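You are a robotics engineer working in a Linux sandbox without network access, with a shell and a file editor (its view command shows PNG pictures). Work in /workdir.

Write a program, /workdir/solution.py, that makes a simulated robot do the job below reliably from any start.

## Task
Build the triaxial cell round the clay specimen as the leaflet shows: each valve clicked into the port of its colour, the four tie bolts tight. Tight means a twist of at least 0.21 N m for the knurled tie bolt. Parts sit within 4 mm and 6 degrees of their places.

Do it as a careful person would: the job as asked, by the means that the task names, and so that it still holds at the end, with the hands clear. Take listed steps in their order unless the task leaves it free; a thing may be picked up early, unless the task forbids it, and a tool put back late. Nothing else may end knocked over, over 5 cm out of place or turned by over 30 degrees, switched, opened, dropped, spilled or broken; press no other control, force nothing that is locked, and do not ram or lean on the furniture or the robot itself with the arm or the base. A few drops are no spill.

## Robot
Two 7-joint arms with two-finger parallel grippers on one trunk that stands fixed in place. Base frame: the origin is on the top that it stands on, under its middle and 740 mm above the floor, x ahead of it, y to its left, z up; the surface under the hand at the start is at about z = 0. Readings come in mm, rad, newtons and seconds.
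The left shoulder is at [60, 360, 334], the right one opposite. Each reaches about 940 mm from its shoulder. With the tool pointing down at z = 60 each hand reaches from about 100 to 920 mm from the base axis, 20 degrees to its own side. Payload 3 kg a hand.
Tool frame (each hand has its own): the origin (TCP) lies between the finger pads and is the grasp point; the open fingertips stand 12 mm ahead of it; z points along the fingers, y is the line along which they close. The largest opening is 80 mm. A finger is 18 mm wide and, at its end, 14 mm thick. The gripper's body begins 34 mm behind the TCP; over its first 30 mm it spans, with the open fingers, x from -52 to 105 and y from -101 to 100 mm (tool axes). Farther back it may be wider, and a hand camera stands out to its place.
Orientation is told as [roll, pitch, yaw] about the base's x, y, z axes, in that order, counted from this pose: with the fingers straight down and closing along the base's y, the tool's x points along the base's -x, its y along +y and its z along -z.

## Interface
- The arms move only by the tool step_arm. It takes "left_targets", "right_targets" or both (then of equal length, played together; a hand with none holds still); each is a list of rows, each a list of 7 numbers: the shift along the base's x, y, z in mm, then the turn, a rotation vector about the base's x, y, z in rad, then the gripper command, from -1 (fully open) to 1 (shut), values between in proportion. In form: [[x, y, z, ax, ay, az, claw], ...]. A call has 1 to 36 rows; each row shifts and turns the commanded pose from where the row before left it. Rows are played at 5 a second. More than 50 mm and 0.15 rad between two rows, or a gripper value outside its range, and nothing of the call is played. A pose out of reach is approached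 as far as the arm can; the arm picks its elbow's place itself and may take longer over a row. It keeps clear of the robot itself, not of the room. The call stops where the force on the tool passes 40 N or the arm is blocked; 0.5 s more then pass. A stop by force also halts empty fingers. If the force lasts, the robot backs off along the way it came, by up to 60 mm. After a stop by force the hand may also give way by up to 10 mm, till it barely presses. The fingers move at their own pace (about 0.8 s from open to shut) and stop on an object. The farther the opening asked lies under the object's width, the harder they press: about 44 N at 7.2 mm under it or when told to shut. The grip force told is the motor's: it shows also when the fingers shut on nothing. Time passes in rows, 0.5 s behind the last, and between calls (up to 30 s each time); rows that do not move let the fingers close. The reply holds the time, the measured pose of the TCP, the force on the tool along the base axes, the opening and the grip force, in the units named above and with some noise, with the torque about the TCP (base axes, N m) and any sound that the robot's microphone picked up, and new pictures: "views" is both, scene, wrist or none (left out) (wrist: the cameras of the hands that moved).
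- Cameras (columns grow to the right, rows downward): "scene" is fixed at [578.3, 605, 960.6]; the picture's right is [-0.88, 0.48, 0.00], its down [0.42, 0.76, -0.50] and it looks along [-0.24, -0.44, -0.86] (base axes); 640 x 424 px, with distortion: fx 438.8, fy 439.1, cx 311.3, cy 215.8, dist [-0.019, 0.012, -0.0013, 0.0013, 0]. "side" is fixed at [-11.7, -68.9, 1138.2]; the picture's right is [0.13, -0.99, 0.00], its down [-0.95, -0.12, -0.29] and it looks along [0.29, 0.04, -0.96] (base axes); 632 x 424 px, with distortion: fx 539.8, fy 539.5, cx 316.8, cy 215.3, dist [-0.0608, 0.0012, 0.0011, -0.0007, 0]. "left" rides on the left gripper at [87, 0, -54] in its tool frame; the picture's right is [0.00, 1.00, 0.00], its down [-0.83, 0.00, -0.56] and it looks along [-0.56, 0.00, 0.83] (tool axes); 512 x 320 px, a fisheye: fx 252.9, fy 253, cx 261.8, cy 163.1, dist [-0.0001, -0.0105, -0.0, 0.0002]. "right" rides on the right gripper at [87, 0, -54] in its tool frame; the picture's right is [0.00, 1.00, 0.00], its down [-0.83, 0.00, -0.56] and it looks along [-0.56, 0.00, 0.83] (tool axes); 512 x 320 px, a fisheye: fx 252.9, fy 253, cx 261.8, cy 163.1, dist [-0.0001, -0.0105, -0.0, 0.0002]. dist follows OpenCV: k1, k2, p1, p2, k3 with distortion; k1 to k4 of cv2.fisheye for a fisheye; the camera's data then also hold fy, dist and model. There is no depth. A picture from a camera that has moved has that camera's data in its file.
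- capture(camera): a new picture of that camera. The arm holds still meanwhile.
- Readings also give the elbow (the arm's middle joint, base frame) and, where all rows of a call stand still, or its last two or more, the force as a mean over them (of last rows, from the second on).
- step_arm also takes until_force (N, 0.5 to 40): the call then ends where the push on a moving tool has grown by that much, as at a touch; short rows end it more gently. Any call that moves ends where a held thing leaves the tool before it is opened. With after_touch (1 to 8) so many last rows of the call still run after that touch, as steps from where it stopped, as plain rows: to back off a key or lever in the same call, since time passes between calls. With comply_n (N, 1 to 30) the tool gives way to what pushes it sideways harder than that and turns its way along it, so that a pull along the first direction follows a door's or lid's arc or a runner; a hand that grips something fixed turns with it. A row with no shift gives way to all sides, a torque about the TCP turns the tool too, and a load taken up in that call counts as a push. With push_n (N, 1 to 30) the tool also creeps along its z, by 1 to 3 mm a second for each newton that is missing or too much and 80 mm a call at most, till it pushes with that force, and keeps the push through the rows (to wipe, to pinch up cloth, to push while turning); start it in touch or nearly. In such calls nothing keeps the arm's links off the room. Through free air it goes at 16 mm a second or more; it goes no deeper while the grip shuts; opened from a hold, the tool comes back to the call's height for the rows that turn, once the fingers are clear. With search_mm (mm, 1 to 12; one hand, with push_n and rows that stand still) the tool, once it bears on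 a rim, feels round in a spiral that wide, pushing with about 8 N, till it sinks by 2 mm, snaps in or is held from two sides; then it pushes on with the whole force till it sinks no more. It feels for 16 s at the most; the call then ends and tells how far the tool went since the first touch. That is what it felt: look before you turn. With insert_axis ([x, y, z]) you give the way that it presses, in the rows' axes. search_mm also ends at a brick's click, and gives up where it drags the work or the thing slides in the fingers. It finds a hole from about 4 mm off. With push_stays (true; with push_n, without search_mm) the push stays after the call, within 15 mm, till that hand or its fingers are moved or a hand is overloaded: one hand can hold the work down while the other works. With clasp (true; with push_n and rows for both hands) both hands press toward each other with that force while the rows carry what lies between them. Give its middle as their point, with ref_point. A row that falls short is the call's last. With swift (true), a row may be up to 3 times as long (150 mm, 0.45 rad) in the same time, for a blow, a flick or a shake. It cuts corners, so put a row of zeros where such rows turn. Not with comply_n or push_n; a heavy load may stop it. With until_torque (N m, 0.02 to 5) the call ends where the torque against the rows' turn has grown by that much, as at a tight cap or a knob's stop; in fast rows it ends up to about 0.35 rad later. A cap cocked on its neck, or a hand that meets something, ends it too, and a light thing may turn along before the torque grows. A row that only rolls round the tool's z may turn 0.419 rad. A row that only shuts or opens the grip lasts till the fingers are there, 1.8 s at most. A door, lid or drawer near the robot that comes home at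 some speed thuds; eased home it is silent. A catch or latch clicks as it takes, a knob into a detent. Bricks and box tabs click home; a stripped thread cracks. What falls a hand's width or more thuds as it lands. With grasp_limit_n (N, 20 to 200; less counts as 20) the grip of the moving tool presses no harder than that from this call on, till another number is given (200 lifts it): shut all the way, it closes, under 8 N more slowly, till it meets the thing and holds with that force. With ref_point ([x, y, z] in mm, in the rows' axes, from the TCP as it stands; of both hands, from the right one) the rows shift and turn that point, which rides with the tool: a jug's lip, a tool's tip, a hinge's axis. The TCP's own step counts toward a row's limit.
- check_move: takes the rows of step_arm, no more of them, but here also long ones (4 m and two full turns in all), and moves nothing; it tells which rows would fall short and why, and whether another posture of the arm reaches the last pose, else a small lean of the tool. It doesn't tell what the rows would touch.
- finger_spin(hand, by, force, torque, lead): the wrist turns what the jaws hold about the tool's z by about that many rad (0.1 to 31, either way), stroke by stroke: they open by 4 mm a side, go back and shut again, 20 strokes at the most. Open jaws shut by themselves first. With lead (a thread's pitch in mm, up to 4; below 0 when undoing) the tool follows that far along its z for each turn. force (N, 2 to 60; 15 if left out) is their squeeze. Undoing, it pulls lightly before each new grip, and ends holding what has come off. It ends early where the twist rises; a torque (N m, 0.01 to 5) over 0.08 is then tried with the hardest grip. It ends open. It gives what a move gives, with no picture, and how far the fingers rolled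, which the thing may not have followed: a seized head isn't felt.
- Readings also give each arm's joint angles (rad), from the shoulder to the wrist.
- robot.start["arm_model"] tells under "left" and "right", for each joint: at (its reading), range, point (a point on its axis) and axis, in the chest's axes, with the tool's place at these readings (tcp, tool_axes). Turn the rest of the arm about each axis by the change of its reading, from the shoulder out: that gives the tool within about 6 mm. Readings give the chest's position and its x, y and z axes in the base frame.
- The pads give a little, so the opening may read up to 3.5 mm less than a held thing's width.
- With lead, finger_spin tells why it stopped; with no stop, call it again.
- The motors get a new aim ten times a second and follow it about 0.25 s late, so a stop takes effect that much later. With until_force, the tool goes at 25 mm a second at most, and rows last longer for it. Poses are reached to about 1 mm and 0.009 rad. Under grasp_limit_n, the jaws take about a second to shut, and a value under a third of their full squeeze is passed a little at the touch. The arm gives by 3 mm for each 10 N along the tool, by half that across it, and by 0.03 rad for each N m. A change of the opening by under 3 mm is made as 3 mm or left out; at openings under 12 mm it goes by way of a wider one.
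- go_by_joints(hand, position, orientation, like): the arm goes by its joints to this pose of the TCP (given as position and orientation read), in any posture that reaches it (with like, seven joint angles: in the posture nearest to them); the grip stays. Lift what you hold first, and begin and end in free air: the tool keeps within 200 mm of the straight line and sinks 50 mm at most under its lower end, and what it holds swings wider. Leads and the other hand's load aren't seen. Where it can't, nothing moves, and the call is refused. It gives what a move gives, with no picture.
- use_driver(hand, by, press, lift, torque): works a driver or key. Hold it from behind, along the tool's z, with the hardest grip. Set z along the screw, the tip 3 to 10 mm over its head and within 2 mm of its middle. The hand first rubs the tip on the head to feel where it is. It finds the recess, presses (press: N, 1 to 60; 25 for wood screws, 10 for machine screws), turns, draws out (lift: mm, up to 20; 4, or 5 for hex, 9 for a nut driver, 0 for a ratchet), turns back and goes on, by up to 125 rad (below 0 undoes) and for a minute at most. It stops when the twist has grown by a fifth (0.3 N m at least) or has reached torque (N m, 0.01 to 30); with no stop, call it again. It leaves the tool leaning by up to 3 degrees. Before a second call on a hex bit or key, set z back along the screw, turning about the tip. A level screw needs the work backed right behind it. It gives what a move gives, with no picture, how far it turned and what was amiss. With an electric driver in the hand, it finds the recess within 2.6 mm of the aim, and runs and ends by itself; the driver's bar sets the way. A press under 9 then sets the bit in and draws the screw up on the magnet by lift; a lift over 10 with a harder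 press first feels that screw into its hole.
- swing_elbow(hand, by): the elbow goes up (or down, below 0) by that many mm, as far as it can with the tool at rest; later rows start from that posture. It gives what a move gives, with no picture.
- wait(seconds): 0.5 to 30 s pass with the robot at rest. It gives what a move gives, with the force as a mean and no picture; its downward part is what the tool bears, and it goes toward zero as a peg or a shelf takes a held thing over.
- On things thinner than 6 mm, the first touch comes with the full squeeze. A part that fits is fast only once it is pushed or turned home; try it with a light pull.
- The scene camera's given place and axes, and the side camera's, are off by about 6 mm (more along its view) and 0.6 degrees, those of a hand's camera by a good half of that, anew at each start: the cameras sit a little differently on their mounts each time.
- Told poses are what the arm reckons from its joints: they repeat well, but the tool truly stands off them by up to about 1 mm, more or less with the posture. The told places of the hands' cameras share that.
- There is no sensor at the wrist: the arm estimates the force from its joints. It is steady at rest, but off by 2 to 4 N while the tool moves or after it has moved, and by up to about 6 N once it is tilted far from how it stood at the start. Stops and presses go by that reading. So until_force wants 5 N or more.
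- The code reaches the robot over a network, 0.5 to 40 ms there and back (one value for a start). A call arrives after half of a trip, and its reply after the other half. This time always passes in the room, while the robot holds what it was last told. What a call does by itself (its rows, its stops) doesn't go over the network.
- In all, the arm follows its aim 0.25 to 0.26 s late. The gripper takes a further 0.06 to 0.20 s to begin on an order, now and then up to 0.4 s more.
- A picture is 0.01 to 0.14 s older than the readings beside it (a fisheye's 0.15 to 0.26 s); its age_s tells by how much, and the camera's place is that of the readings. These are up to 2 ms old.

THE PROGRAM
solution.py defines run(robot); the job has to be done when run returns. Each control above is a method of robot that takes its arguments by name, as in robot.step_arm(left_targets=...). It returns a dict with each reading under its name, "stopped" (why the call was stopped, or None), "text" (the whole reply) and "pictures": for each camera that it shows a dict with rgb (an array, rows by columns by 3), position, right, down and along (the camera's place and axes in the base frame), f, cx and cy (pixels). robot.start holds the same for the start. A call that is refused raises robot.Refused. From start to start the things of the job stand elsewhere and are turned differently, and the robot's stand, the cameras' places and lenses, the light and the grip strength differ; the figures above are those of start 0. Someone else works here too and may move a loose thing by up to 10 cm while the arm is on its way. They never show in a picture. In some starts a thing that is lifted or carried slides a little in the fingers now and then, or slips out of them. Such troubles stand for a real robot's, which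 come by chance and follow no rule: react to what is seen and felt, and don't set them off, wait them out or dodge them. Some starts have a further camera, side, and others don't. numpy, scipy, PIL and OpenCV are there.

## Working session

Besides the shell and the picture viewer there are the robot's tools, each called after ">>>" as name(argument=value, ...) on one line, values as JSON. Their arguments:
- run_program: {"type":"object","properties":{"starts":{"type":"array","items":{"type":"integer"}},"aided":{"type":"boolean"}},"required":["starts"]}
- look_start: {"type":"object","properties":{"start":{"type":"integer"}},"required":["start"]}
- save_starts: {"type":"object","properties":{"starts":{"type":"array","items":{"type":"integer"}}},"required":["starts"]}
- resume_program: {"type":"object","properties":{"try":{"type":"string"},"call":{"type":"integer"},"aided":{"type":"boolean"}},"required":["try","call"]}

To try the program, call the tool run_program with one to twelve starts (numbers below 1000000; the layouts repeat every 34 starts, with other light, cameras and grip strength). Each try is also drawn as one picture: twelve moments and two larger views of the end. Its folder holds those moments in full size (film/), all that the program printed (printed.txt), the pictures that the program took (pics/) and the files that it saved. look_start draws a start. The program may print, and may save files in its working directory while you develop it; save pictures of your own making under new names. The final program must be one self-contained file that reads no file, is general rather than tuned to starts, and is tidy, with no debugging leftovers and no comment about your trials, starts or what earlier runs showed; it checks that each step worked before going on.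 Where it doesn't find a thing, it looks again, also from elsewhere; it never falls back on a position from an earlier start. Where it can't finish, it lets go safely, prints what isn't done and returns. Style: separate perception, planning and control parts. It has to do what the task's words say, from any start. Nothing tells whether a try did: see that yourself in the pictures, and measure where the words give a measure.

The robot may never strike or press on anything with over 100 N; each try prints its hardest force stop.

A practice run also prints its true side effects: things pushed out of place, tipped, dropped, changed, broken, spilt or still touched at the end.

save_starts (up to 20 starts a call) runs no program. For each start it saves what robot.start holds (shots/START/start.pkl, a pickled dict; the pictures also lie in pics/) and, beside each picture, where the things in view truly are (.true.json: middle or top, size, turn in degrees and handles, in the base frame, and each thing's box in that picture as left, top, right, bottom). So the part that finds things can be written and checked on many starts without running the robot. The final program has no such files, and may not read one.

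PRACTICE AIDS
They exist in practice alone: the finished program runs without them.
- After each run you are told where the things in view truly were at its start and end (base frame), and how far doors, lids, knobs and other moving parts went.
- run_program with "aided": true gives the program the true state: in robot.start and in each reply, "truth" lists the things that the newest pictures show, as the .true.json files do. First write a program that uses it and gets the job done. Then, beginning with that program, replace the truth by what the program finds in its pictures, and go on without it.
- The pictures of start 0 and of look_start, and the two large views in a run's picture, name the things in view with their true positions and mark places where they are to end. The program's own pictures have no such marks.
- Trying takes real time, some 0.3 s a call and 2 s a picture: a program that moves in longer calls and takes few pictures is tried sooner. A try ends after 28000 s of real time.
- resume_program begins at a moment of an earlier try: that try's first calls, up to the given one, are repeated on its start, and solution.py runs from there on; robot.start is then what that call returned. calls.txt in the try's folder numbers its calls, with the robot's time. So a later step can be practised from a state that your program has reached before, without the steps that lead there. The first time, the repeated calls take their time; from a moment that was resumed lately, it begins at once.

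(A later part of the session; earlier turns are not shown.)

```bash
cd /workdir && ls && wc -l src/*.py && cat src/a_head.py src/b_geom.py src/c_parts.py
```

```text
__pycache__
build.sh
dev
pics
runs
shots
solution.py
src
start0
tmp
   17 src/a_head.py
  145 src/b_geom.py
   55 src/c_parts.py
  171 src/d1_view.py
  165 src/d2_looks.py
  189 src/d3_find.py
   56 src/d4_stock.py
  169 src/e_kin.py
  267 src/f_plan.py
  200 src/g_moves.py
  175 src/h_ctrl.py
  322 src/j_job.py
  180 src/k_steps.py
 2111 total
"""Build the triaxial cell round the clay specimen, in the leaflet's order.

The file has five parts: the parts' dimensions and plain geometry, perception,
planning, control, and the job itself.  Lengths are in mm, angles in rad.
"""
import copy
import itertools
from collections import namedtuple

import cv2
import numpy as np
from scipy import ndimage
from scipy.optimize import least_squares
from scipy.sparse.csgraph import dijkstra
from scipy.spatial.distance import cdist
from scipy.spatial.transform import Rotation

# ============================================================================
# Geometry
# ============================================================================

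EX, EY, EZ = np.eye(3)
TOOL_DOWN = np.diag([-1.0, 1.0, -1.0])


def vec(*values):
    return np.hstack(values).astype(float)


def unit(v):
    return v / np.maximum(np.linalg.norm(v, axis=-1, keepdims=True), 1e-12)


def dot(a, b):
    return np.sum(a * b, axis=-1)


def norm(v):
    return np.linalg.norm(v, axis=-1)


def wrap(angle, period=2 * np.pi):
    return (angle + period / 2) % period - period / 2


def turn(rotvec):
    return Rotation.from_rotvec(np.asarray(rotvec, float)).as_matrix()


def rotvec_of(matrix):
    return Rotation.from_matrix(matrix).as_rotvec()


def heading(angle):
    return np.stack([np.cos(angle), np.sin(angle), np.zeros_like(angle)], -1)


def bearing(v):
    return np.arctan2(v[..., 1], v[..., 0])


def across(axis):
    """Two unit vectors square to an axis and to each other."""
    first = unit(np.cross(EY if abs(axis[1]) < 0.9 else EX, axis))
    return first, np.cross(axis, first)


def angle_between(a, b):
    return np.arctan2(norm(np.cross(a, b)), dot(a, b))


def turn_onto(a, b):
    """The smallest rotation that takes direction a to direction b."""
    return turn(unit(np.cross(a, b)) * angle_between(a, b))


class Pose:
    """A rigid motion: position p and rotation matrix R."""

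    def __init__(self, p=(0, 0, 0), R=np.eye(3)):
        self.p, self.R = np.array(p, float), np.array(R, float)

    @staticmethod
    def flat(p, yaw=0.0):
        return Pose(p, turn(EZ * yaw))

    @staticmethod
    def tool(p, yaw=0.0, tilt=0.0):
        """Fingers down; yaw is where the hand's camera faces, and tilt lifts that camera."""
        return Pose(p, turn(EZ * yaw) @ turn(EY * tilt) @ TOOL_DOWN)

    def __mul__(self, other):
        return Pose(self(other.p), self.R @ other.R)

    def __call__(self, points):
        return np.asarray(points, float) @ self.R.T + self.p

    def inverse(self):
        return Pose(-self.R.T @ self.p, self.R.T)

    def shifted(self, by):
        return Pose(self.p + by, self.R)

    def nudged(self, twist):
        """Shifted by twist[:3] and turned about its origin by twist[3:], in outer axes."""
        return Pose(self.p + twist[:3], turn(twist[3:]) @ self.R)

    def twist_to(self, other):
        return vec(other.p - self.p, rotvec_of(other.R @ self.R.T))

    @property
    def axis(self):
        return self.R[:, 2]

    @property
    def yaw(self):
        return bearing(self.R[:, 0])


def circle(radius, z=0.0, count=12):
    return radius * heading(np.linspace(0, 2 * np.pi, count, endpoint=False)) + z * EZ


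class Solid(namedtuple("Solid", "pose half rounding")):
    """A box whose outline is grown by a rounding radius: a block or a cylinder."""

    @staticmethod
    def block(x, y, z):
        low, high = np.array([x, y, z], float).T
        return Solid(Pose((low + high) / 2), (high - low) / 2, 0.0)

    @staticmethod
    def cylinder(radius, bottom, top):
        return Solid(Pose([0, 0, (bottom + top) / 2]), vec(0, 0, (top - bottom) / 2), radius)

    def at(self, pose):
        return self._replace(pose=pose * self.pose)

    def distance(self, points):
        d = np.abs((points - self.pose.p) @ self.pose.R) - self.half
        x, y, z = d[..., 0], d[..., 1], d[..., 2]
        flat = np.hypot(np.maximum(x, 0), np.maximum(y, 0)) + np.minimum(np.maximum(x, y), 0) - self.rounding
        return np.hypot(np.maximum(flat, 0), np.maximum(z, 0)) + np.minimum(np.maximum(flat, z), 0)

    def first_hit(self, eye, rays, grown=0.0):
        """How many times each ray goes from the eye to the solid, grown by that much."""
        start = (eye - self.pose.p) @ self.pose.R
        rays = rays @ self.pose.R + 1e-9
        half = self.half + self.rounding * vec(1, 1, 0) + grown
        enters, leaves = 0.0, np.inf
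        for k in range(3):
            middle, spread = -start[k] / rays[..., k], np.abs(half[k] / rays[..., k])
            enters, leaves = np.maximum(enters, middle - spread), np.minimum(leaves, middle + spread)
        if self.rounding:
            flat = rays[..., 0] ** 2 + rays[..., 1] ** 2
            middle = -rays[..., :2] @ start[:2] / flat
            spread = middle ** 2 - (start[:2] @ start[:2] - half[0] ** 2) / flat
            spread = np.sign(spread) * np.sqrt(np.abs(spread))
            enters, leaves = np.maximum(enters, middle - spread), np.minimum(leaves, middle + spread)
        return np.where(enters < leaves, enters, np.inf)


# ============================================================================
# The parts.  Each has its origin in the middle of its underside and z upward.
# ============================================================================

COLOURS = ("red", "blue", "green", "yellow")
VALVES = [f"valve {colour}" for colour in COLOURS]
BOLTS = [f"bolt {number}" for number in (1, 2, 3, 4)]
DECK = 22.0
SPIGOT_TOP = 33.0
PEDESTAL_TOP = 44.0
PORTS = np.array([[x, -92.0, DECK] for x in (-57, -19, 19, 57)])
BOLT_HOLES = np.array([[x, y, 0.0] for x, y in ((-44, -44), (44, 44), (44, -44), (-44, 44))])
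PLATE_FACE = 18.0
RACK_HOLES = np.array([[x, 0.0, 0.0] for x in (-100, -50, 0, 50, 100)])
LEAFLET_FACE = Pose(R=turn(-EY * 0.96))

# Round parts as (radius, bottom, top) sections.
TURNED = {
    "valve": [(4, 0, 12), (8, 12, 32), (10, 32, 47)],
    "ring": [(46.5, 0, 5)],
    "stone": [(19, 0, 6.4)],
    "specimen": [(19, 0, 76)],
    "cap": [(19, 0, 21)],
    "chamber": [(46, 0, 140)],
    "bolt": [(4, 0, 167), (14, 167, 191)],
    "piston": [(6, 0, 115)],
    "anvil": [(13, 0, 22)],
}
SHAPES = {kind: [Solid.cylinder(*s) for s in sections] for kind, sections in TURNED.items()}
SHAPES.update({
    "base": [Solid.block((-75, 75), (-112, 64), (0, DECK)), Solid.cylinder(39, 0, SPIGOT_TOP),
             Solid.cylinder(19, 0, PEDESTAL_TOP)],
    "plate": [Solid.block((-57, 57), (-57, 57), (0, PLATE_FACE)), Solid.cylinder(16, 0, 46)],
    "tray": [Solid.block((-125, 125), (-50, 50), (0, 8))],
    "valve stand": [Solid.block((-90, 90), (-22, 22), (0, 22))],
    "bolt rack": [Solid.block((-125, 125), (-30, 30), (0, 50))],
    "unseen": [Solid.block((150, 900), (-800, 800), (0, 270))],
    "leaflet": [Solid.block((0, 310), (-212, 212), (-250, 0)).at(LEAFLET_FACE)],
})


def kind_of(name):
    """'valve red' is a valve and 'stone 2' a stone."""
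    return name if name in SHAPES else name.split()[0]


def opaque(name):
    """The solids of a part that hide what is behind them."""
    return [] if name in ("ring", "chamber") else SHAPES[kind_of(name)]


def solids_of(things, without=()):
    return [s.at(pose) for name, pose in things.items() if name not in without for s in SHAPES[kind_of(name)]]
```

```bash
cd /workdir && cat src/d1_view.py src/d2_looks.py
```

```text
# ============================================================================
# Perception: pictures
# ============================================================================

FAR_OFF = 1e4


def told_camera(picture):
    axes = np.array([picture["right"], picture["down"], picture["along"]], float).T
    return Pose(picture["position"], Rotation.from_matrix(axes).as_matrix())


def ramp(value, start, end):
    return np.clip((value - start) / (end - start), 0, 1)


# Ranges of hue, saturation and brightness, with the table taken as plain grey of brightness 1.
PAINTS = {
    "red": ((-10, 13), (0.35, 2), (0.2, 9)),
    "brown": ((17, 27), (0.42, 2), (0.15, 9)),
    "wood": ((29, 37), (0.28, 0.62), (0.3, 9)),
    "yellow": ((41, 56), (0.35, 2), (0.25, 9)),
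    "green": ((110, 155), (0.28, 2), (0.2, 9)),
    "blue": ((208, 232), (0.4, 2), (0.2, 9)),
    "cream": ((35, 68), (0.09, 0.24), (0.9, 9)),
    "paper": ((30, 90), (0.08, 0.3), (0.45, 9)),
    "dark": ((-400, 400), (-1, 0.3), (-1, 0.62)),
    "grey": ((-400, 400), (-1, 0.12), (0.65, 9)),
}


def gripper_blocks(opening):
    """The parts of a gripper that its own camera sees, as x, y, z ranges in the tool frame."""
    blocks = [((-54, 23), vec(y, y + 26), (-60, -32)) for y in range(-104, 104, 26)]
    for side in (1, -1):
        inner = opening / 2
        blocks.append(((-10, 11), side * vec(inner - 1.5, inner + 16), (-14, 14.5)))
        blocks.append(((-12, 12.5), side * vec(inner + 2, inner + 22), (-22, -4)))
        blocks.append(((-13, 13.5), side * vec(inner + 4, inner + 30), (-34, -14)))
    return blocks


class View:
    """A picture from a hand's fisheye camera, with the camera's place."""

    def __init__(self, picture, eye, opening, robot_spheres):
        self.eye, self.told = eye, told_camera(picture)
        self.focus, self.centre = vec(picture["f"], picture["fy"]), vec(picture["cx"], picture["cy"])
        self.lens = vec(np.array(picture["dist"])[::-1], 1)
        self.rgb = picture["rgb"]
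        self.layers = {}
        self.depth = self._free_depth(opening, robot_spheres)
        self.clear = self.depth == FAR_OFF

    @property
    def camera(self):
        return self.told * self.eye.correction

    @property
    def tool(self):
        return self.told * self.eye.mount.inverse()

    def pixels(self, points, camera=None):
        camera = camera or self.camera
        local = (points - camera.p) @ camera.R
        radius = np.hypot(local[..., 0], local[..., 1]) + 1e-9
        angle = np.arctan2(radius, local[..., 2])
        bent = angle * np.polyval(self.lens, np.minimum(angle, 1.4) ** 2)
        return self.centre + self.focus * local[..., :2] * (bent / radius)[..., None]

    def _free_depth(self, opening, robot_spheres):
        """How far each pixel sees before it meets the robot; the lens's black corners see nothing."""
        depth, camera = np.full(self.rgb.shape[:2], FAR_OFF, np.float32), self.camera
        outlines = []
        for *centre, radius in robot_spheres:
            towards = centre - camera.p
            if angle_between(towards, camera.axis) < 1.5:
                outlines.append((norm(towards), centre + circle(1.1 * radius)[:, :2] @ np.array(across(unit(towards)))))
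        for block in np.sort(gripper_blocks(opening)) + vec(-1, 1) * (0 if self.eye.calibrated else 5):
            outlines.append((0.0, self.tool(list(itertools.product(*block)))))
        for distance, outline in sorted(outlines, key=lambda o: -o[0]):
            cv2.fillConvexPoly(depth, cv2.convexHull(self.pixels(outline).round().astype(np.int32)), float(distance))
        rows, columns = np.indices(depth.shape)
        depth[np.hypot(columns - self.centre[0], rows - self.centre[1]) > 1.03 * self.focus[0]] = 0
        depth[[0, 1, -2, -1]] = depth[:, [0, 1, -2, -1]] = 0
        return depth

    def rays(self, pixels):
        """Unit vectors from the camera through the pixels."""
        flat = (pixels - self.centre) / self.focus
        angles = np.linspace(0, 1.4, 100)
        angle = np.interp(norm(flat), angles * np.polyval(self.lens, angles ** 2), angles)[..., None]
        return np.concatenate([unit(flat) * np.sin(angle), np.cos(angle)], -1) @ self.camera.R.T

    def behind(self, solids):
        """The same view, knowing that these solids hide a part of it."""
        rows, columns = self.clear.shape
        rays = self.rays(np.dstack(np.meshgrid(np.arange(0.5, columns, 2), np.arange(0.5, rows, 2))))
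        depth, eye = np.full(rays.shape[:2], FAR_OFF, np.float32), self.camera.p
        for solid in solids:
            size, towards = norm(solid.half + solid.rounding * vec(1, 0, 0)) + 3, solid.pose.p - eye
            near = rays @ towards > np.sqrt(max(towards @ towards - size ** 2, 0)) - size * (norm(towards) < size)
            depth[near] = np.minimum(depth[near], solid.first_hit(eye, rays[near], 1.5))
        view = copy.copy(self)
        view.depth = np.minimum(self.depth, cv2.resize(depth, (columns, rows), interpolation=cv2.INTER_NEAREST))
        return view

    def sample(self, image, pixels, how=cv2.INTER_LINEAR):
        """The image's values at an array (..., 2) of pixels."""
        flat = pixels.reshape(-1, 2).astype(np.float32)
        width = 1024
        padded = np.zeros((-(-len(flat) // width) * width or width, 2), np.float32)
        padded[:len(flat)] = flat
        values = cv2.remap(image, padded.reshape(-1, width, 2), None, how)
        return values.reshape(len(padded), -1)[:len(flat)].reshape(pixels.shape[:-1] + image.shape[2:])

    def sees(self, points, pixels=None):
        pixels = self.pixels(points) if pixels is None else pixels
        return self.sample(self.depth, pixels, cv2.INTER_NEAREST) > np.maximum(norm(points - self.camera.p) - 5, 0)

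    def mm_per_pixel(self, point):
        return norm(point - self.camera.p) / self.focus[0]

    def table_colour(self):
        """The colour that most of the picture has."""
        return np.median(self.rgb[self.clear], axis=0)

    def layer(self, name):
        """The picture balanced to a grey table, or a measure taken of that."""
        if name not in self.layers:
            self.layers[name] = self._make_layer(name).astype(np.float32)
        return self.layers[name]

    def _make_layer(self, name):
        if name == "balanced":
            image = self.rgb / self.eye.white
            grey = self.clear & (np.ptp(image, axis=-1) < 0.12 * image.max(-1))
            return image / np.percentile(image[grey] if grey.any() else image, 60)
        if name == "contrast":
            red, green, blue = np.moveaxis(np.sqrt(self.layer("balanced") + 0.05), -1, 0)
            return cv2.GaussianBlur(np.dstack([(red + green + blue) / 1.5, 1.5 * (red - green), red + green - 2 * blue]), None, 0.7)
        if name == "grain":
            dx, dy = (cv2.Sobel(self.layer("contrast"), -1, *order, scale=1 / 8) for order in ((1, 0), (0, 1)))
            tensor = cv2.GaussianBlur(np.dstack([dot(dx, dx) - dot(dy, dy), 2 * dot(dx, dy), dot(dx, dx) + dot(dy, dy)]), None, 0.8)
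            return tensor[..., :2] / (tensor[..., 2:] + 0.025 ** 2)
        if name == "edgy":
            return norm(self.layer("grain"))
        if name == "hsv":
            return cv2.cvtColor(cv2.GaussianBlur(self.layer("balanced"), None, 0.7), cv2.COLOR_RGB2HSV)
        hue, saturation, value = np.moveaxis(self.layer("hsv"), -1, 0)
        measures = ((hue + 60) % 360 - 60, saturation, value)
        match = 1.0
        for measure, (low, high), soft in zip(measures, PAINTS[name], (4, 0.07, 0.15)):
            match = match * ramp(measure, low - soft, low) * ramp(measure, high + soft, high)
        return match


class Eye:
    """A hand's camera: where it is said to sit on the tool, and how far off that is."""

    def __init__(self):
        self.mounts = []
        self.correction, self.calibrated = Pose(), False
        self.white = np.ones(3)

    def note(self, tool, picture):
        self.mounts.append(tool.inverse() * told_camera(picture))
        turns = Rotation.from_matrix([m.R for m in self.mounts])
        self.mount = Pose(np.mean([m.p for m in self.mounts], 0), turns.mean().as_matrix())


# ============================================================================
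# Perception: what the parts look like
# ============================================================================

def outline(x, y, z):
    corners = [vec(x[i], y[j], z) for i, j in ((0, 0), (1, 0), (1, 1), (0, 1))]
    return list(zip(corners, corners[1:] + corners[:1]))


def box_edges(solid):
    (x, y, z) = np.array([solid.pose.p - solid.half, solid.pose.p + solid.half]).T
    return outline(x, y, z[0]) + outline(x, y, z[1])


def grid(x, y, z):
    return np.array(list(itertools.product(*map(np.atleast_1d, (x, y, z)))), float)


def trace(rims, lines, spacing):
    """Points along level circles (radius, centre) and straight lines, with their directions."""
    points, tangents = [np.zeros((0, 3))], [np.zeros((0, 3))]
    for radius, centre in rims:
        spokes = circle(1, 0, int(np.clip(2 * np.pi * radius / spacing, 10, 120)))
        points.append(radius * spokes + (centre if np.ndim(centre) else centre * EZ))
        tangents.append(np.cross(EZ, spokes))
    for a, b in lines:
        a, b = vec(a), vec(b)
        count = int(np.clip(norm(b - a) / spacing, 3, 50))
        points.append(np.linspace(a, b, count + 2)[1:-1])
        tangents.append(np.tile(unit(b - a), (count, 1)))
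    return np.vstack(points), np.vstack(tangents)


# A way for a part to lie, turned by up to swing either way, and the clues that give it away.
# A clue is (paint, points) that have that paint, ("not " + paint, points), or
# ("edge", points, directions).  The search goes through them in their order.
Rest = namedtuple("Rest", "pose swing clues")


class Look:
    """A part's edges, for measuring its pose, and its rests, the usual one first, for searching."""

    def __init__(self, rests, rims=(), walls=(), lines=(), least=0.55):
        self.rests, self.rims, self.walls, self.lines, self.least = rests, list(rims), walls, list(lines), least

    def edges(self, eye, spacing):
        """Edge points and directions as seen from a point in the part's frame."""
        lines = list(self.lines)
        for radius, bottom, top in self.walls:
            if norm(eye[:2]) > 1.5 * radius:
                for side in (1, -1):
                    foot = radius * heading(bearing(eye) + side * np.arccos(radius / norm(eye[:2])))
                    lines.append((foot + bottom * EZ, foot + top * EZ))
        return trace(self.rims, lines, spacing)


def edge_clue(rims=(), lines=(), spacing=8):
    return ("edge", *trace(rims, lines, spacing))


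def upright(clues, height=0.0, swing=0.0):
    return Rest(Pose(height * EZ), swing, clues)


def on_its_side(kind, clues=(), slope=0.0):
    sections = TURNED[kind]
    radius, bottom, top = sections[-1]
    sides = [(vec(0, s * r, a), vec(0, s * r, b)) for r, a, b in sections for s in (1, -1)]
    edges = edge_clue(lines=sides + [(vec(0, -radius, top), vec(0, radius, top))], spacing=max(top / 12, 4))
    R = turn(EY * (np.pi / 2 - slope))
    return Rest(Pose(radius * EZ - bottom * R[2, 2] * EZ - top / 2 * R[0, 2] * EX, R), np.pi, [*clues, edges])


def on_its_head(kind, clues=()):
    radius, bottom, top = TURNED[kind][-1]
    return Rest(Pose(top * EZ, turn(EY * np.pi)), 0.0, [*clues, edge_clue([(radius, bottom)], spacing=4)])


def painted(paint, radius, bottom, top):
    """Clues to a section of a round part that lies on its side."""
    along = np.linspace(bottom, top, 5)[[2, 1, 3]]
    return [(paint, grid(0, (0, -0.6 * radius, 0.6 * radius), along)),
            ("not " + paint, np.vstack([grid(0, (-radius - 7, radius + 7), along[1:]), grid(0, (-6, 6), top + 7)]))]


def valve_look(colour):
    head, beside = painted(colour, *TURNED["valve"][-1])
    body = ("yellow", grid(0, (-4, 4), (16, 22, 28)))
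    lying = on_its_side("valve", [head, body, (beside[0], np.vstack([beside[1], grid(0, 0, (2, 6))]))], np.radians(5))
    upended = on_its_head("valve", [(colour, circle(8.5, 36, 8)), ("yellow", circle(6, 13, 6)), (beside[0], circle(22, 40, 8))])
    return Look([lying, upended], [(8, 47), (9.8, 45), (9.8, 32), (8, 11.8), (2.5, 0)], [(4, 3, 12), (8, 12, 32), (9.8, 32, 45)])


def block_look(kind, holes, patches):
    edges = box_edges(SHAPES[kind][0])
    return Look([upright([("wood", patches), edge_clue(lines=edges[4:], spacing=15)], swing=np.pi / 2)], holes, lines=edges)


def leaflet_look():
    sides = [LEAFLET_FACE([a, b]) for a, b in outline((0, 297), (-210, 210), 0)]
    margin = LEAFLET_FACE(np.vstack([grid(8, (0, -100, 100), 0), grid((12, 90), (-203, 203), 0)]))
    beside = np.vstack([grid(-14, (0, -100, 100, -200, 200), 0), LEAFLET_FACE(grid((12, 60), (-230, 230), 0))])
    clues = [("paper", margin), ("not paper", beside), edge_clue(lines=sides[3:], spacing=25),
             edge_clue(lines=sides[::2], spacing=20)]
    return Look([upright(clues, swing=0.6)], lines=sides, least=0.45)


def base_look():
    deck = box_edges(SHAPES["base"][0])
    discs = [(13.7, p + 0.6 * EZ) for p in PORTS]
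    holes = [(4.1, p + DECK * EZ) for p in BOLT_HOLES]
    clues = [(colour, p + circle(10, 0, 6)) for colour, p in zip(COLOURS, PORTS)]
    clues += [edge_clue(discs + holes), edge_clue(lines=deck[4:], spacing=15)]
    return Look([upright(clues, swing=np.pi)], discs + holes + [(4.2, p + 0.5 * EZ) for p in PORTS], lines=deck)


def plate_look():
    face = box_edges(SHAPES["plate"][0])
    holes = [(4.7, p + PLATE_FACE * EZ) for p in BOLT_HOLES]
    clues = [("blue", circle(38, PLATE_FACE, 8)), ("not blue", circle(8, 40, 4)),
             edge_clue(lines=face[4:], spacing=12), edge_clue(holes + [(16, 46)])]
    return Look([upright(clues, swing=np.pi)], holes + [(16, 46), (8, 46), (16, PLATE_FACE)], [(16, PLATE_FACE, 46)], face)


def make_looks():
    ring = [("red", circle(43, 3, 16)), ("not red", circle(31, 3, 8)), edge_clue([(46.5, 3), (39.5, 3)])]
    stone = [("cream", circle(12, 6, 6)), ("not cream", circle(28, 6, 8)), edge_clue([(19, 6.4)], spacing=5)]
    specimen = [("brown", circle(12, 70, 6)), ("brown", circle(12, 8, 6)), edge_clue([(19, 76)], spacing=5)]
    cap = [edge_clue([(19, 21)], spacing=6), edge_clue([(8, 21)], spacing=4), ("grey", circle(13, 21, 6))]
    chamber = [edge_clue([(46, z)], spacing=12) for z in (112.5, 27.5, 139)]
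    bolt = [("yellow", circle(8, 185, 6)), edge_clue([(14, 191)], spacing=4)]
    anvil = [("dark", circle(7, 16, 6)), ("not dark", circle(28, 11, 8))]
    return {
        "base": base_look(),
        "plate": plate_look(),
        "leaflet": leaflet_look(),
        "tray": block_look("tray", [], grid((0, -10, 115, -115), (40, -40), 8)),
        "valve stand": block_look("valve stand", [(4.8, p) for p in grid((-57, -19, 19, 57), 0, 22)],
                                  grid((0, -78, 78), (13, -13), 22)),
        "bolt rack": block_look("bolt rack", [], grid((0, -115, 115, 60, -60), (20, -20), 50)),
        **{f"valve {colour}": valve_look(colour) for colour in COLOURS},
        "ring": Look([upright(ring, 17), upright(ring)], [(46.5, 5), (39.5, 5), (46.5, 0)]),
        "stone": Look([upright(stone, 17), upright(stone)], [(19, 6.4), (19, 0)]),
        "specimen": Look([upright(specimen), on_its_side("specimen", painted("brown", 19, 0, 76))],
                         [(19, 76), (19, 0)], [(19, 0, 76)]),
        "cap": Look([upright(cap), on_its_head("cap", cap[2:]), on_its_side("cap")],
                    [(19, 21), (8, 21), (19, 0)], [(19, 0, 21)]),
        "chamber": Look([upright(chamber)], [(46, z) for z in (0, 24, 31, 109, 116, 140)], [(46, 0, 140)], least=0.4),
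        "bolt": Look([upright(bolt, 6), on_its_side("bolt", painted("yellow", 13, 171, 191), 0.06)],
                     [(14, 191), (14, 175)], [(14, 175, 191), (4, 0, 167)]),
        "piston": Look([upright([edge_clue([(5.5, 114.5)], spacing=2)], 6), on_its_side("piston")],
                       [(4.5, 115), (6, 113.5)], [(6, 3, 113)]),
        "anvil": Look([upright(anvil + [edge_clue([(12.5, 20)], spacing=4)]), on_its_head("anvil", anvil),
                       on_its_side("anvil", painted("dark", 13, 0, 22))],
                      [(13, 0), (13, 19.5), (10.5, 22)], [(13, 0, 19.5)]),
    }


LOOKS = make_looks()


def look_of(name):
    return LOOKS.get(name) or LOOKS.get(kind_of(name))
```

```bash
cd /workdir && cat src/d3_find.py src/d4_stock.py
```

```text
# ============================================================================
# Perception: searching and measuring
# ============================================================================

def clue_values(views, clue, p, R):
    """How well a clue holds, from 0 to 1, for a part at positions p and rotations R."""
    name, points = clue[:2]
    places = points @ np.swapaxes(R, -1, -2) + p[:, None]
    middles = places.mean(1)
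    worth = np.array([v.sees(middles) / norm(middles - v.camera.p) ** 7 for v in views])
    worth = worth / (worth.max(0) + 1e-40) if len(views) > 1 else np.ones((1, len(p)))
    total, weight = np.zeros(places.shape[:2]), np.full(places.shape[:2], 1e-3)
    for view, share in zip(views, worth):
        use = np.flatnonzero(share > 0.12)
        pixels = view.pixels(places[use])
        if name == "edge":
            dx, dy = np.moveaxis(unit(view.pixels(places[use] + clue[2] @ np.swapaxes(R[use], -1, -2)) - pixels), -1, 0)
            value = dot(view.sample(view.layer("grain"), pixels), np.stack([dy * dy - dx * dx, -2 * dx * dy], -1))
        else:
            value = view.sample(view.layer(name.split()[-1]), pixels)
            value = 1 - value if name.startswith("not") else value
        seen = view.sees(places[use], pixels) * share[use, None]
        total[use] += value * seen
        weight[use] += seen
    counted = weight > 0.01
    return (total / weight).sum(1) / np.maximum(counted.sum(1), 0.6 * len(points))


def best_of(scores, count):
    """The indices of the best scores, with no leaning among those that are much alike."""
    return np.argsort(np.random.default_rng(0).uniform(0, 0.01, len(scores)) - scores)[:count]


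def search(views, rest, centre, reach, count=3):
    """The likeliest poses of a part that rests so within reach (x, y) of centre, with their scores."""
    step = np.clip(1.7 * min(v.mm_per_pixel(centre) for v in views), 1.5, 3.0)
    p = grid(*(np.arange(c - r, c + r, step) for c, r in zip(centre, np.broadcast_to(reach, 2))), 0)
    R = np.broadcast_to(rest.pose.R, (len(p), 3, 3))
    if rest.swing:
        paint, points = rest.clues[0][:2]
        anchor = rest.pose(points[0] if paint != "edge" else points[len(points) // 4])
        paint = "edgy" if paint == "edge" else paint
        spots = p[clue_values(views, (paint, anchor[None] * EZ), p, np.broadcast_to(np.eye(3), R.shape)) > 0.4]
        spots = spots[::len(spots) // 12000 + 1]
        size = max(norm(rest.pose(clue[1]) - anchor).max() for clue in rest.clues)
        yaws = turn(np.outer(np.arange(-rest.swing, rest.swing, np.clip(1.5 * step / size, 0.04, 0.15)), EZ))
        p = (spots[:, None] + yaws @ (rest.pose.p - anchor * vec(1, 1, 0))).reshape(-1, 3)
        R = np.tile(yaws @ rest.pose.R, (len(spots), 1, 1))
    else:
        p = p + rest.pose.p
    score = np.zeros(len(p))
    for clue, keep in zip(rest.clues, [20000, 8000] + [4000] * len(rest.clues)):
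        for first in range(0, len(p), 20000):
            part = slice(first, first + 20000)
            score[part] += clue_values(views, clue, p[part], R[part]) / len(rest.clues)
        best = best_of(score, keep)
        p, R, score = p[best], R[best], score[best]
    found, best = [], np.argsort(-score)
    p, R, score = p[best], R[best], score[best]
    while len(p) and len(found) < count:
        found.append((score[0], Pose(p[0], R[0])))
        apart = norm(p - p[0]) > 12
        p, R, score = p[apart], R[apart], score[apart]
    return found


Matches = namedtuple("Matches", "view points normals pixels strength")
Measure = namedtuple("Measure", "pose quality seen")


def match_edges(view, name, pose, reach):
    """The picture's edges that lie within reach pixels of the part's visible edges."""
    eye = pose.inverse()(view.camera.p)
    points, tangents = look_of(name).edges(eye, 3 * view.mm_per_pixel(pose.p))
    places = pose(points)
    pixels = view.pixels(places)
    along = view.pixels(pose(points + tangents)) - pixels
    normals = unit(along)[:, ::-1] * [1, -1]
    shown = view.sees(places, pixels + 2 * normals) & view.sees(places, pixels - 2 * normals)
    for solid in opaque(name):
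        shown &= solid.first_hit(eye, points - eye, -0.5) > 1
    points, pixels, normals, along = points[shown], pixels[shown], normals[shown], unit(along[shown])
    offsets = np.arange(-reach - 1, reach + 1.1, 0.5)
    lines = pixels[:, None] + offsets[:, None] * normals[:, None]
    profile = sum(view.sample(view.layer("contrast"), lines + k * along[:, None]) for k in (-1, 0, 1)) / 3
    slope = norm(profile[:, 2:] - profile[:, :-2])
    before, at, after = slope[:, :-2], slope[:, 1:-1], slope[:, 2:]
    peaks = ((at >= before) & (at > after)) * np.sqrt(at) * np.exp(-(offsets[2:-2] / reach) ** 2)
    row, best = np.arange(len(points)), peaks.argmax(1)
    before, at, after = before[row, best], at[row, best], after[row, best]
    shift = offsets[2:-2][best] + np.clip(0.25 * (after - before) / (2 * at - before - after + 1e-9), -0.25, 0.25)
    strength = ramp(at, 0.008, 0.04) * (peaks[row, best] > 0)
    return Matches(view, points, normals, pixels + shift[:, None] * normals, strength)


def misfit(matches, pose, camera=None):
    return dot(matches.view.pixels(pose(matches.points), camera) - matches.pixels, matches.normals)


def solve(residuals, strength, start, spread, scale):
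    """Robust least squares for unknowns that are thought to lie within spread of nought."""
    x, free = start.copy(), np.flatnonzero(spread)
    for _ in range(4):
        r = residuals(x)
        J = np.stack([(residuals(x + 1e-4 * np.eye(len(x))[k]) - r) / 1e-4 for k in free], -1)
        weight = strength / (1 + (r / scale) ** 2) ** 2
        prior = 1 / spread[free] ** 2
        x[free] -= np.linalg.solve(J.T @ (J * weight[:, None]) + np.diag(prior), J.T @ (weight * r) + prior * x[free])
    return x


ON_TABLE = vec(20, 20, 0, 0, 0, 0.3)


def measure(views, name, guess, spread=ON_TABLE, frame=None, reach=4.0):
    """Fits a part's edges to the pictures.

    spread tells how far it may have shifted along and turned about the axes of frame.
    The quality is the share of its visible edges that the pictures bear out.
    """
    frame = frame or Pose(guess.p)
    held = frame.inverse() * guess

    def posed(x):
        return frame * Pose(x[:3], turn(x[3:])) * held

    x = np.zeros(6)
    for window in [w for w in (9.0, 6.0, 4.0, 3.0, 2.0, 1.5) if w <= reach]:
        found = [match_edges(v, name, posed(x), window) for v in views]
        strength = np.concatenate([m.strength for m in found])
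        if len(strength) < 8:
            return Measure(guess, 0.0, len(strength))
        x = solve(lambda x: np.concatenate([misfit(m, posed(x)) for m in found]), strength, x, spread, window / 2)
    off = np.concatenate([misfit(m, posed(x)) for m in found])
    return Measure(posed(x), np.mean(strength * ramp(np.abs(off), 1.4, 0.7)), len(off))


def measure_around(views, name, guess):
    """Measures a part that rests on the table, from several starts round the guess if need be."""
    best = measure(views, name, guess, reach=6)
    for shift in np.vstack([circle(4, 0, 6), circle(8, 0, 8)]):
        if best.quality > 0.65:
            break
        fit = measure(views, name, guess.shifted(shift), reach=6)
        if fit.quality > best.quality + 0.08:
            best = fit
    return best


def measure_held(view, name, held):
    """A part's pose in the hand that took the picture, where it may have slid or swung."""
    spread = vec(3, 0.3, 4, 0.003, 0.1, 0.1 if name == "plate" else 0.003)
    tool = view.tool
    best = measure([view], name, tool * held, spread, tool)
    if best.quality < 0.6:
        for x, z, swing in itertools.product((0, -4, 4), (0, 4, 8, 12, -4), (0, -0.15, 0.15)):
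            fit = measure([view], name, tool * Pose([x, 0, z], turn(EY * swing)) * held, spread, tool, 6)
            if fit.quality > best.quality + 0.03:
                best = fit
    return best._replace(pose=tool.inverse() * best.pose)


def calibrate(views, base):
    """Corrects a hand camera's mount by pictures of the base from several sides."""
    eye = views[0].eye
    spread = vec(4, 4, 4, 0.006, 0.006, 0.006, 20, 20, 0.3)
    x = vec(Pose().twist_to(eye.correction), 0, 0, 0)

    def posed(x):
        return Pose().nudged(x[:6]), base.nudged(vec(x[6:8], 0, 0, 0, x[8]))

    def residuals(x):
        correction, pose = posed(x)
        return np.concatenate([misfit(m, pose, m.view.told * correction) for m in found])

    own = []
    for view in views:
        rough = search([view], LOOKS["base"].rests[0], base(PORTS[0]), 15, count=1)
        own.append(measure([view], "base", rough[0][1] if rough else base, vec(9, 9, 5, 0.01, 0.01, 0.05)))
    found = [match_edges(v, "base", m.pose, 1.5) for v, m in zip(views, own) if m.quality > 0.5]
    if len(found) < 3:
        return None
    strength = np.concatenate([m.strength for m in found])
    for scale in (30, 5, 1.5, 0.7):
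        x = solve(residuals, strength, x, spread, scale)
    (eye.correction, pose), eye.calibrated = posed(x), True
    return Measure(pose, np.mean(strength * ramp(np.abs(residuals(x)), 1.4, 0.7)), len(strength))


# Larger things come first, so that what they cover is not taken for a smaller one.
STOCK = ["leaflet", "base", "plate", "tray", "bolt rack", "valve stand", "ring", "stone 1", "stone 2", "specimen",
         *BOLTS, *VALVES, "chamber", "anvil", "cap"]
FLAT_THINGS = ["base", "plate", "tray", "valve stand", "bolt rack"]
TABLE_MIDDLE, TABLE_REACH = vec(330, 0, 0), (390, 700)


def find(views, name, things, centre, reach, anyhow=False):
    """Searches the pictures for a part within reach of centre; returns its pose or None.

    With anyhow, the part may have fallen over, and may lie on top of a flat thing.
    """
    look = look_of(name)
    twins = [pose.p for other, pose in things.items() if other != name and look_of(other) is look]
    trials = [(rest, centre, reach) for rest in (look.rests if anyhow else look.rests[:1])]
    for flat in FLAT_THINGS if anyhow else ():
        if flat in things and flat != name and norm((things[flat].p - centre)[:2]) < np.max(reach) + 120:
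            top = SHAPES[flat][0].at(things[flat])
            extent = np.abs(top.pose.R) @ top.half
            trials += [(rest._replace(pose=rest.pose.shifted((top.pose.p + extent) * EZ)), top.pose.p, extent[:2])
                       for rest in look.rests]
    best, most = None, look.least
    for rest, middle, extent in trials:
        for score, pose in search(views, rest, middle, extent, count=4):
            if score + 1 > 2 * most and all(norm(pose.p - p) > 15 for p in twins):
                fit = measure(views, name, pose)
                if score + fit.quality > 2 * most:
                    best, most = fit.pose, (score + fit.quality) / 2
    return best and measure_around(views, name, best).pose


def settled(name, pose):
    """The rest on the table that a part comes to when it is let go at that pose."""
    rests = [rest.pose for rest in look_of(name).rests[::-1]]
    rest = min(rests, key=lambda rest: abs(rest.axis[2] - pose.axis[2]))
    middle = SHAPES[kind_of(name)][0].pose.p
    yaw = bearing(pose.axis) if abs(rest.axis[2]) < 0.8 else pose.yaw - rest.yaw
    turned = Pose.flat([0, 0, 0], yaw) * rest
    return turned.shifted((pose(middle) - turned(middle)) * [1, 1, 0])


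def take_stock(views):
    """The poses of all things that the pictures of the table show."""
    things = {}
    for name in STOCK:
        pose = find(views, name, things, TABLE_MIDDLE, TABLE_REACH)
        if pose:
            things[name] = pose
            views = [view.behind(solids_of({name: pose})) for view in views]
    bolts = [things[name].p for name in BOLTS if name in things]
    if "bolt rack" in things and bolts:
        holes = things["bolt rack"](RACK_HOLES)
        things["piston"] = LOOKS["piston"].rests[0].pose.shifted(holes[cdist(holes, bolts).min(1).argmax()])
    return things
```

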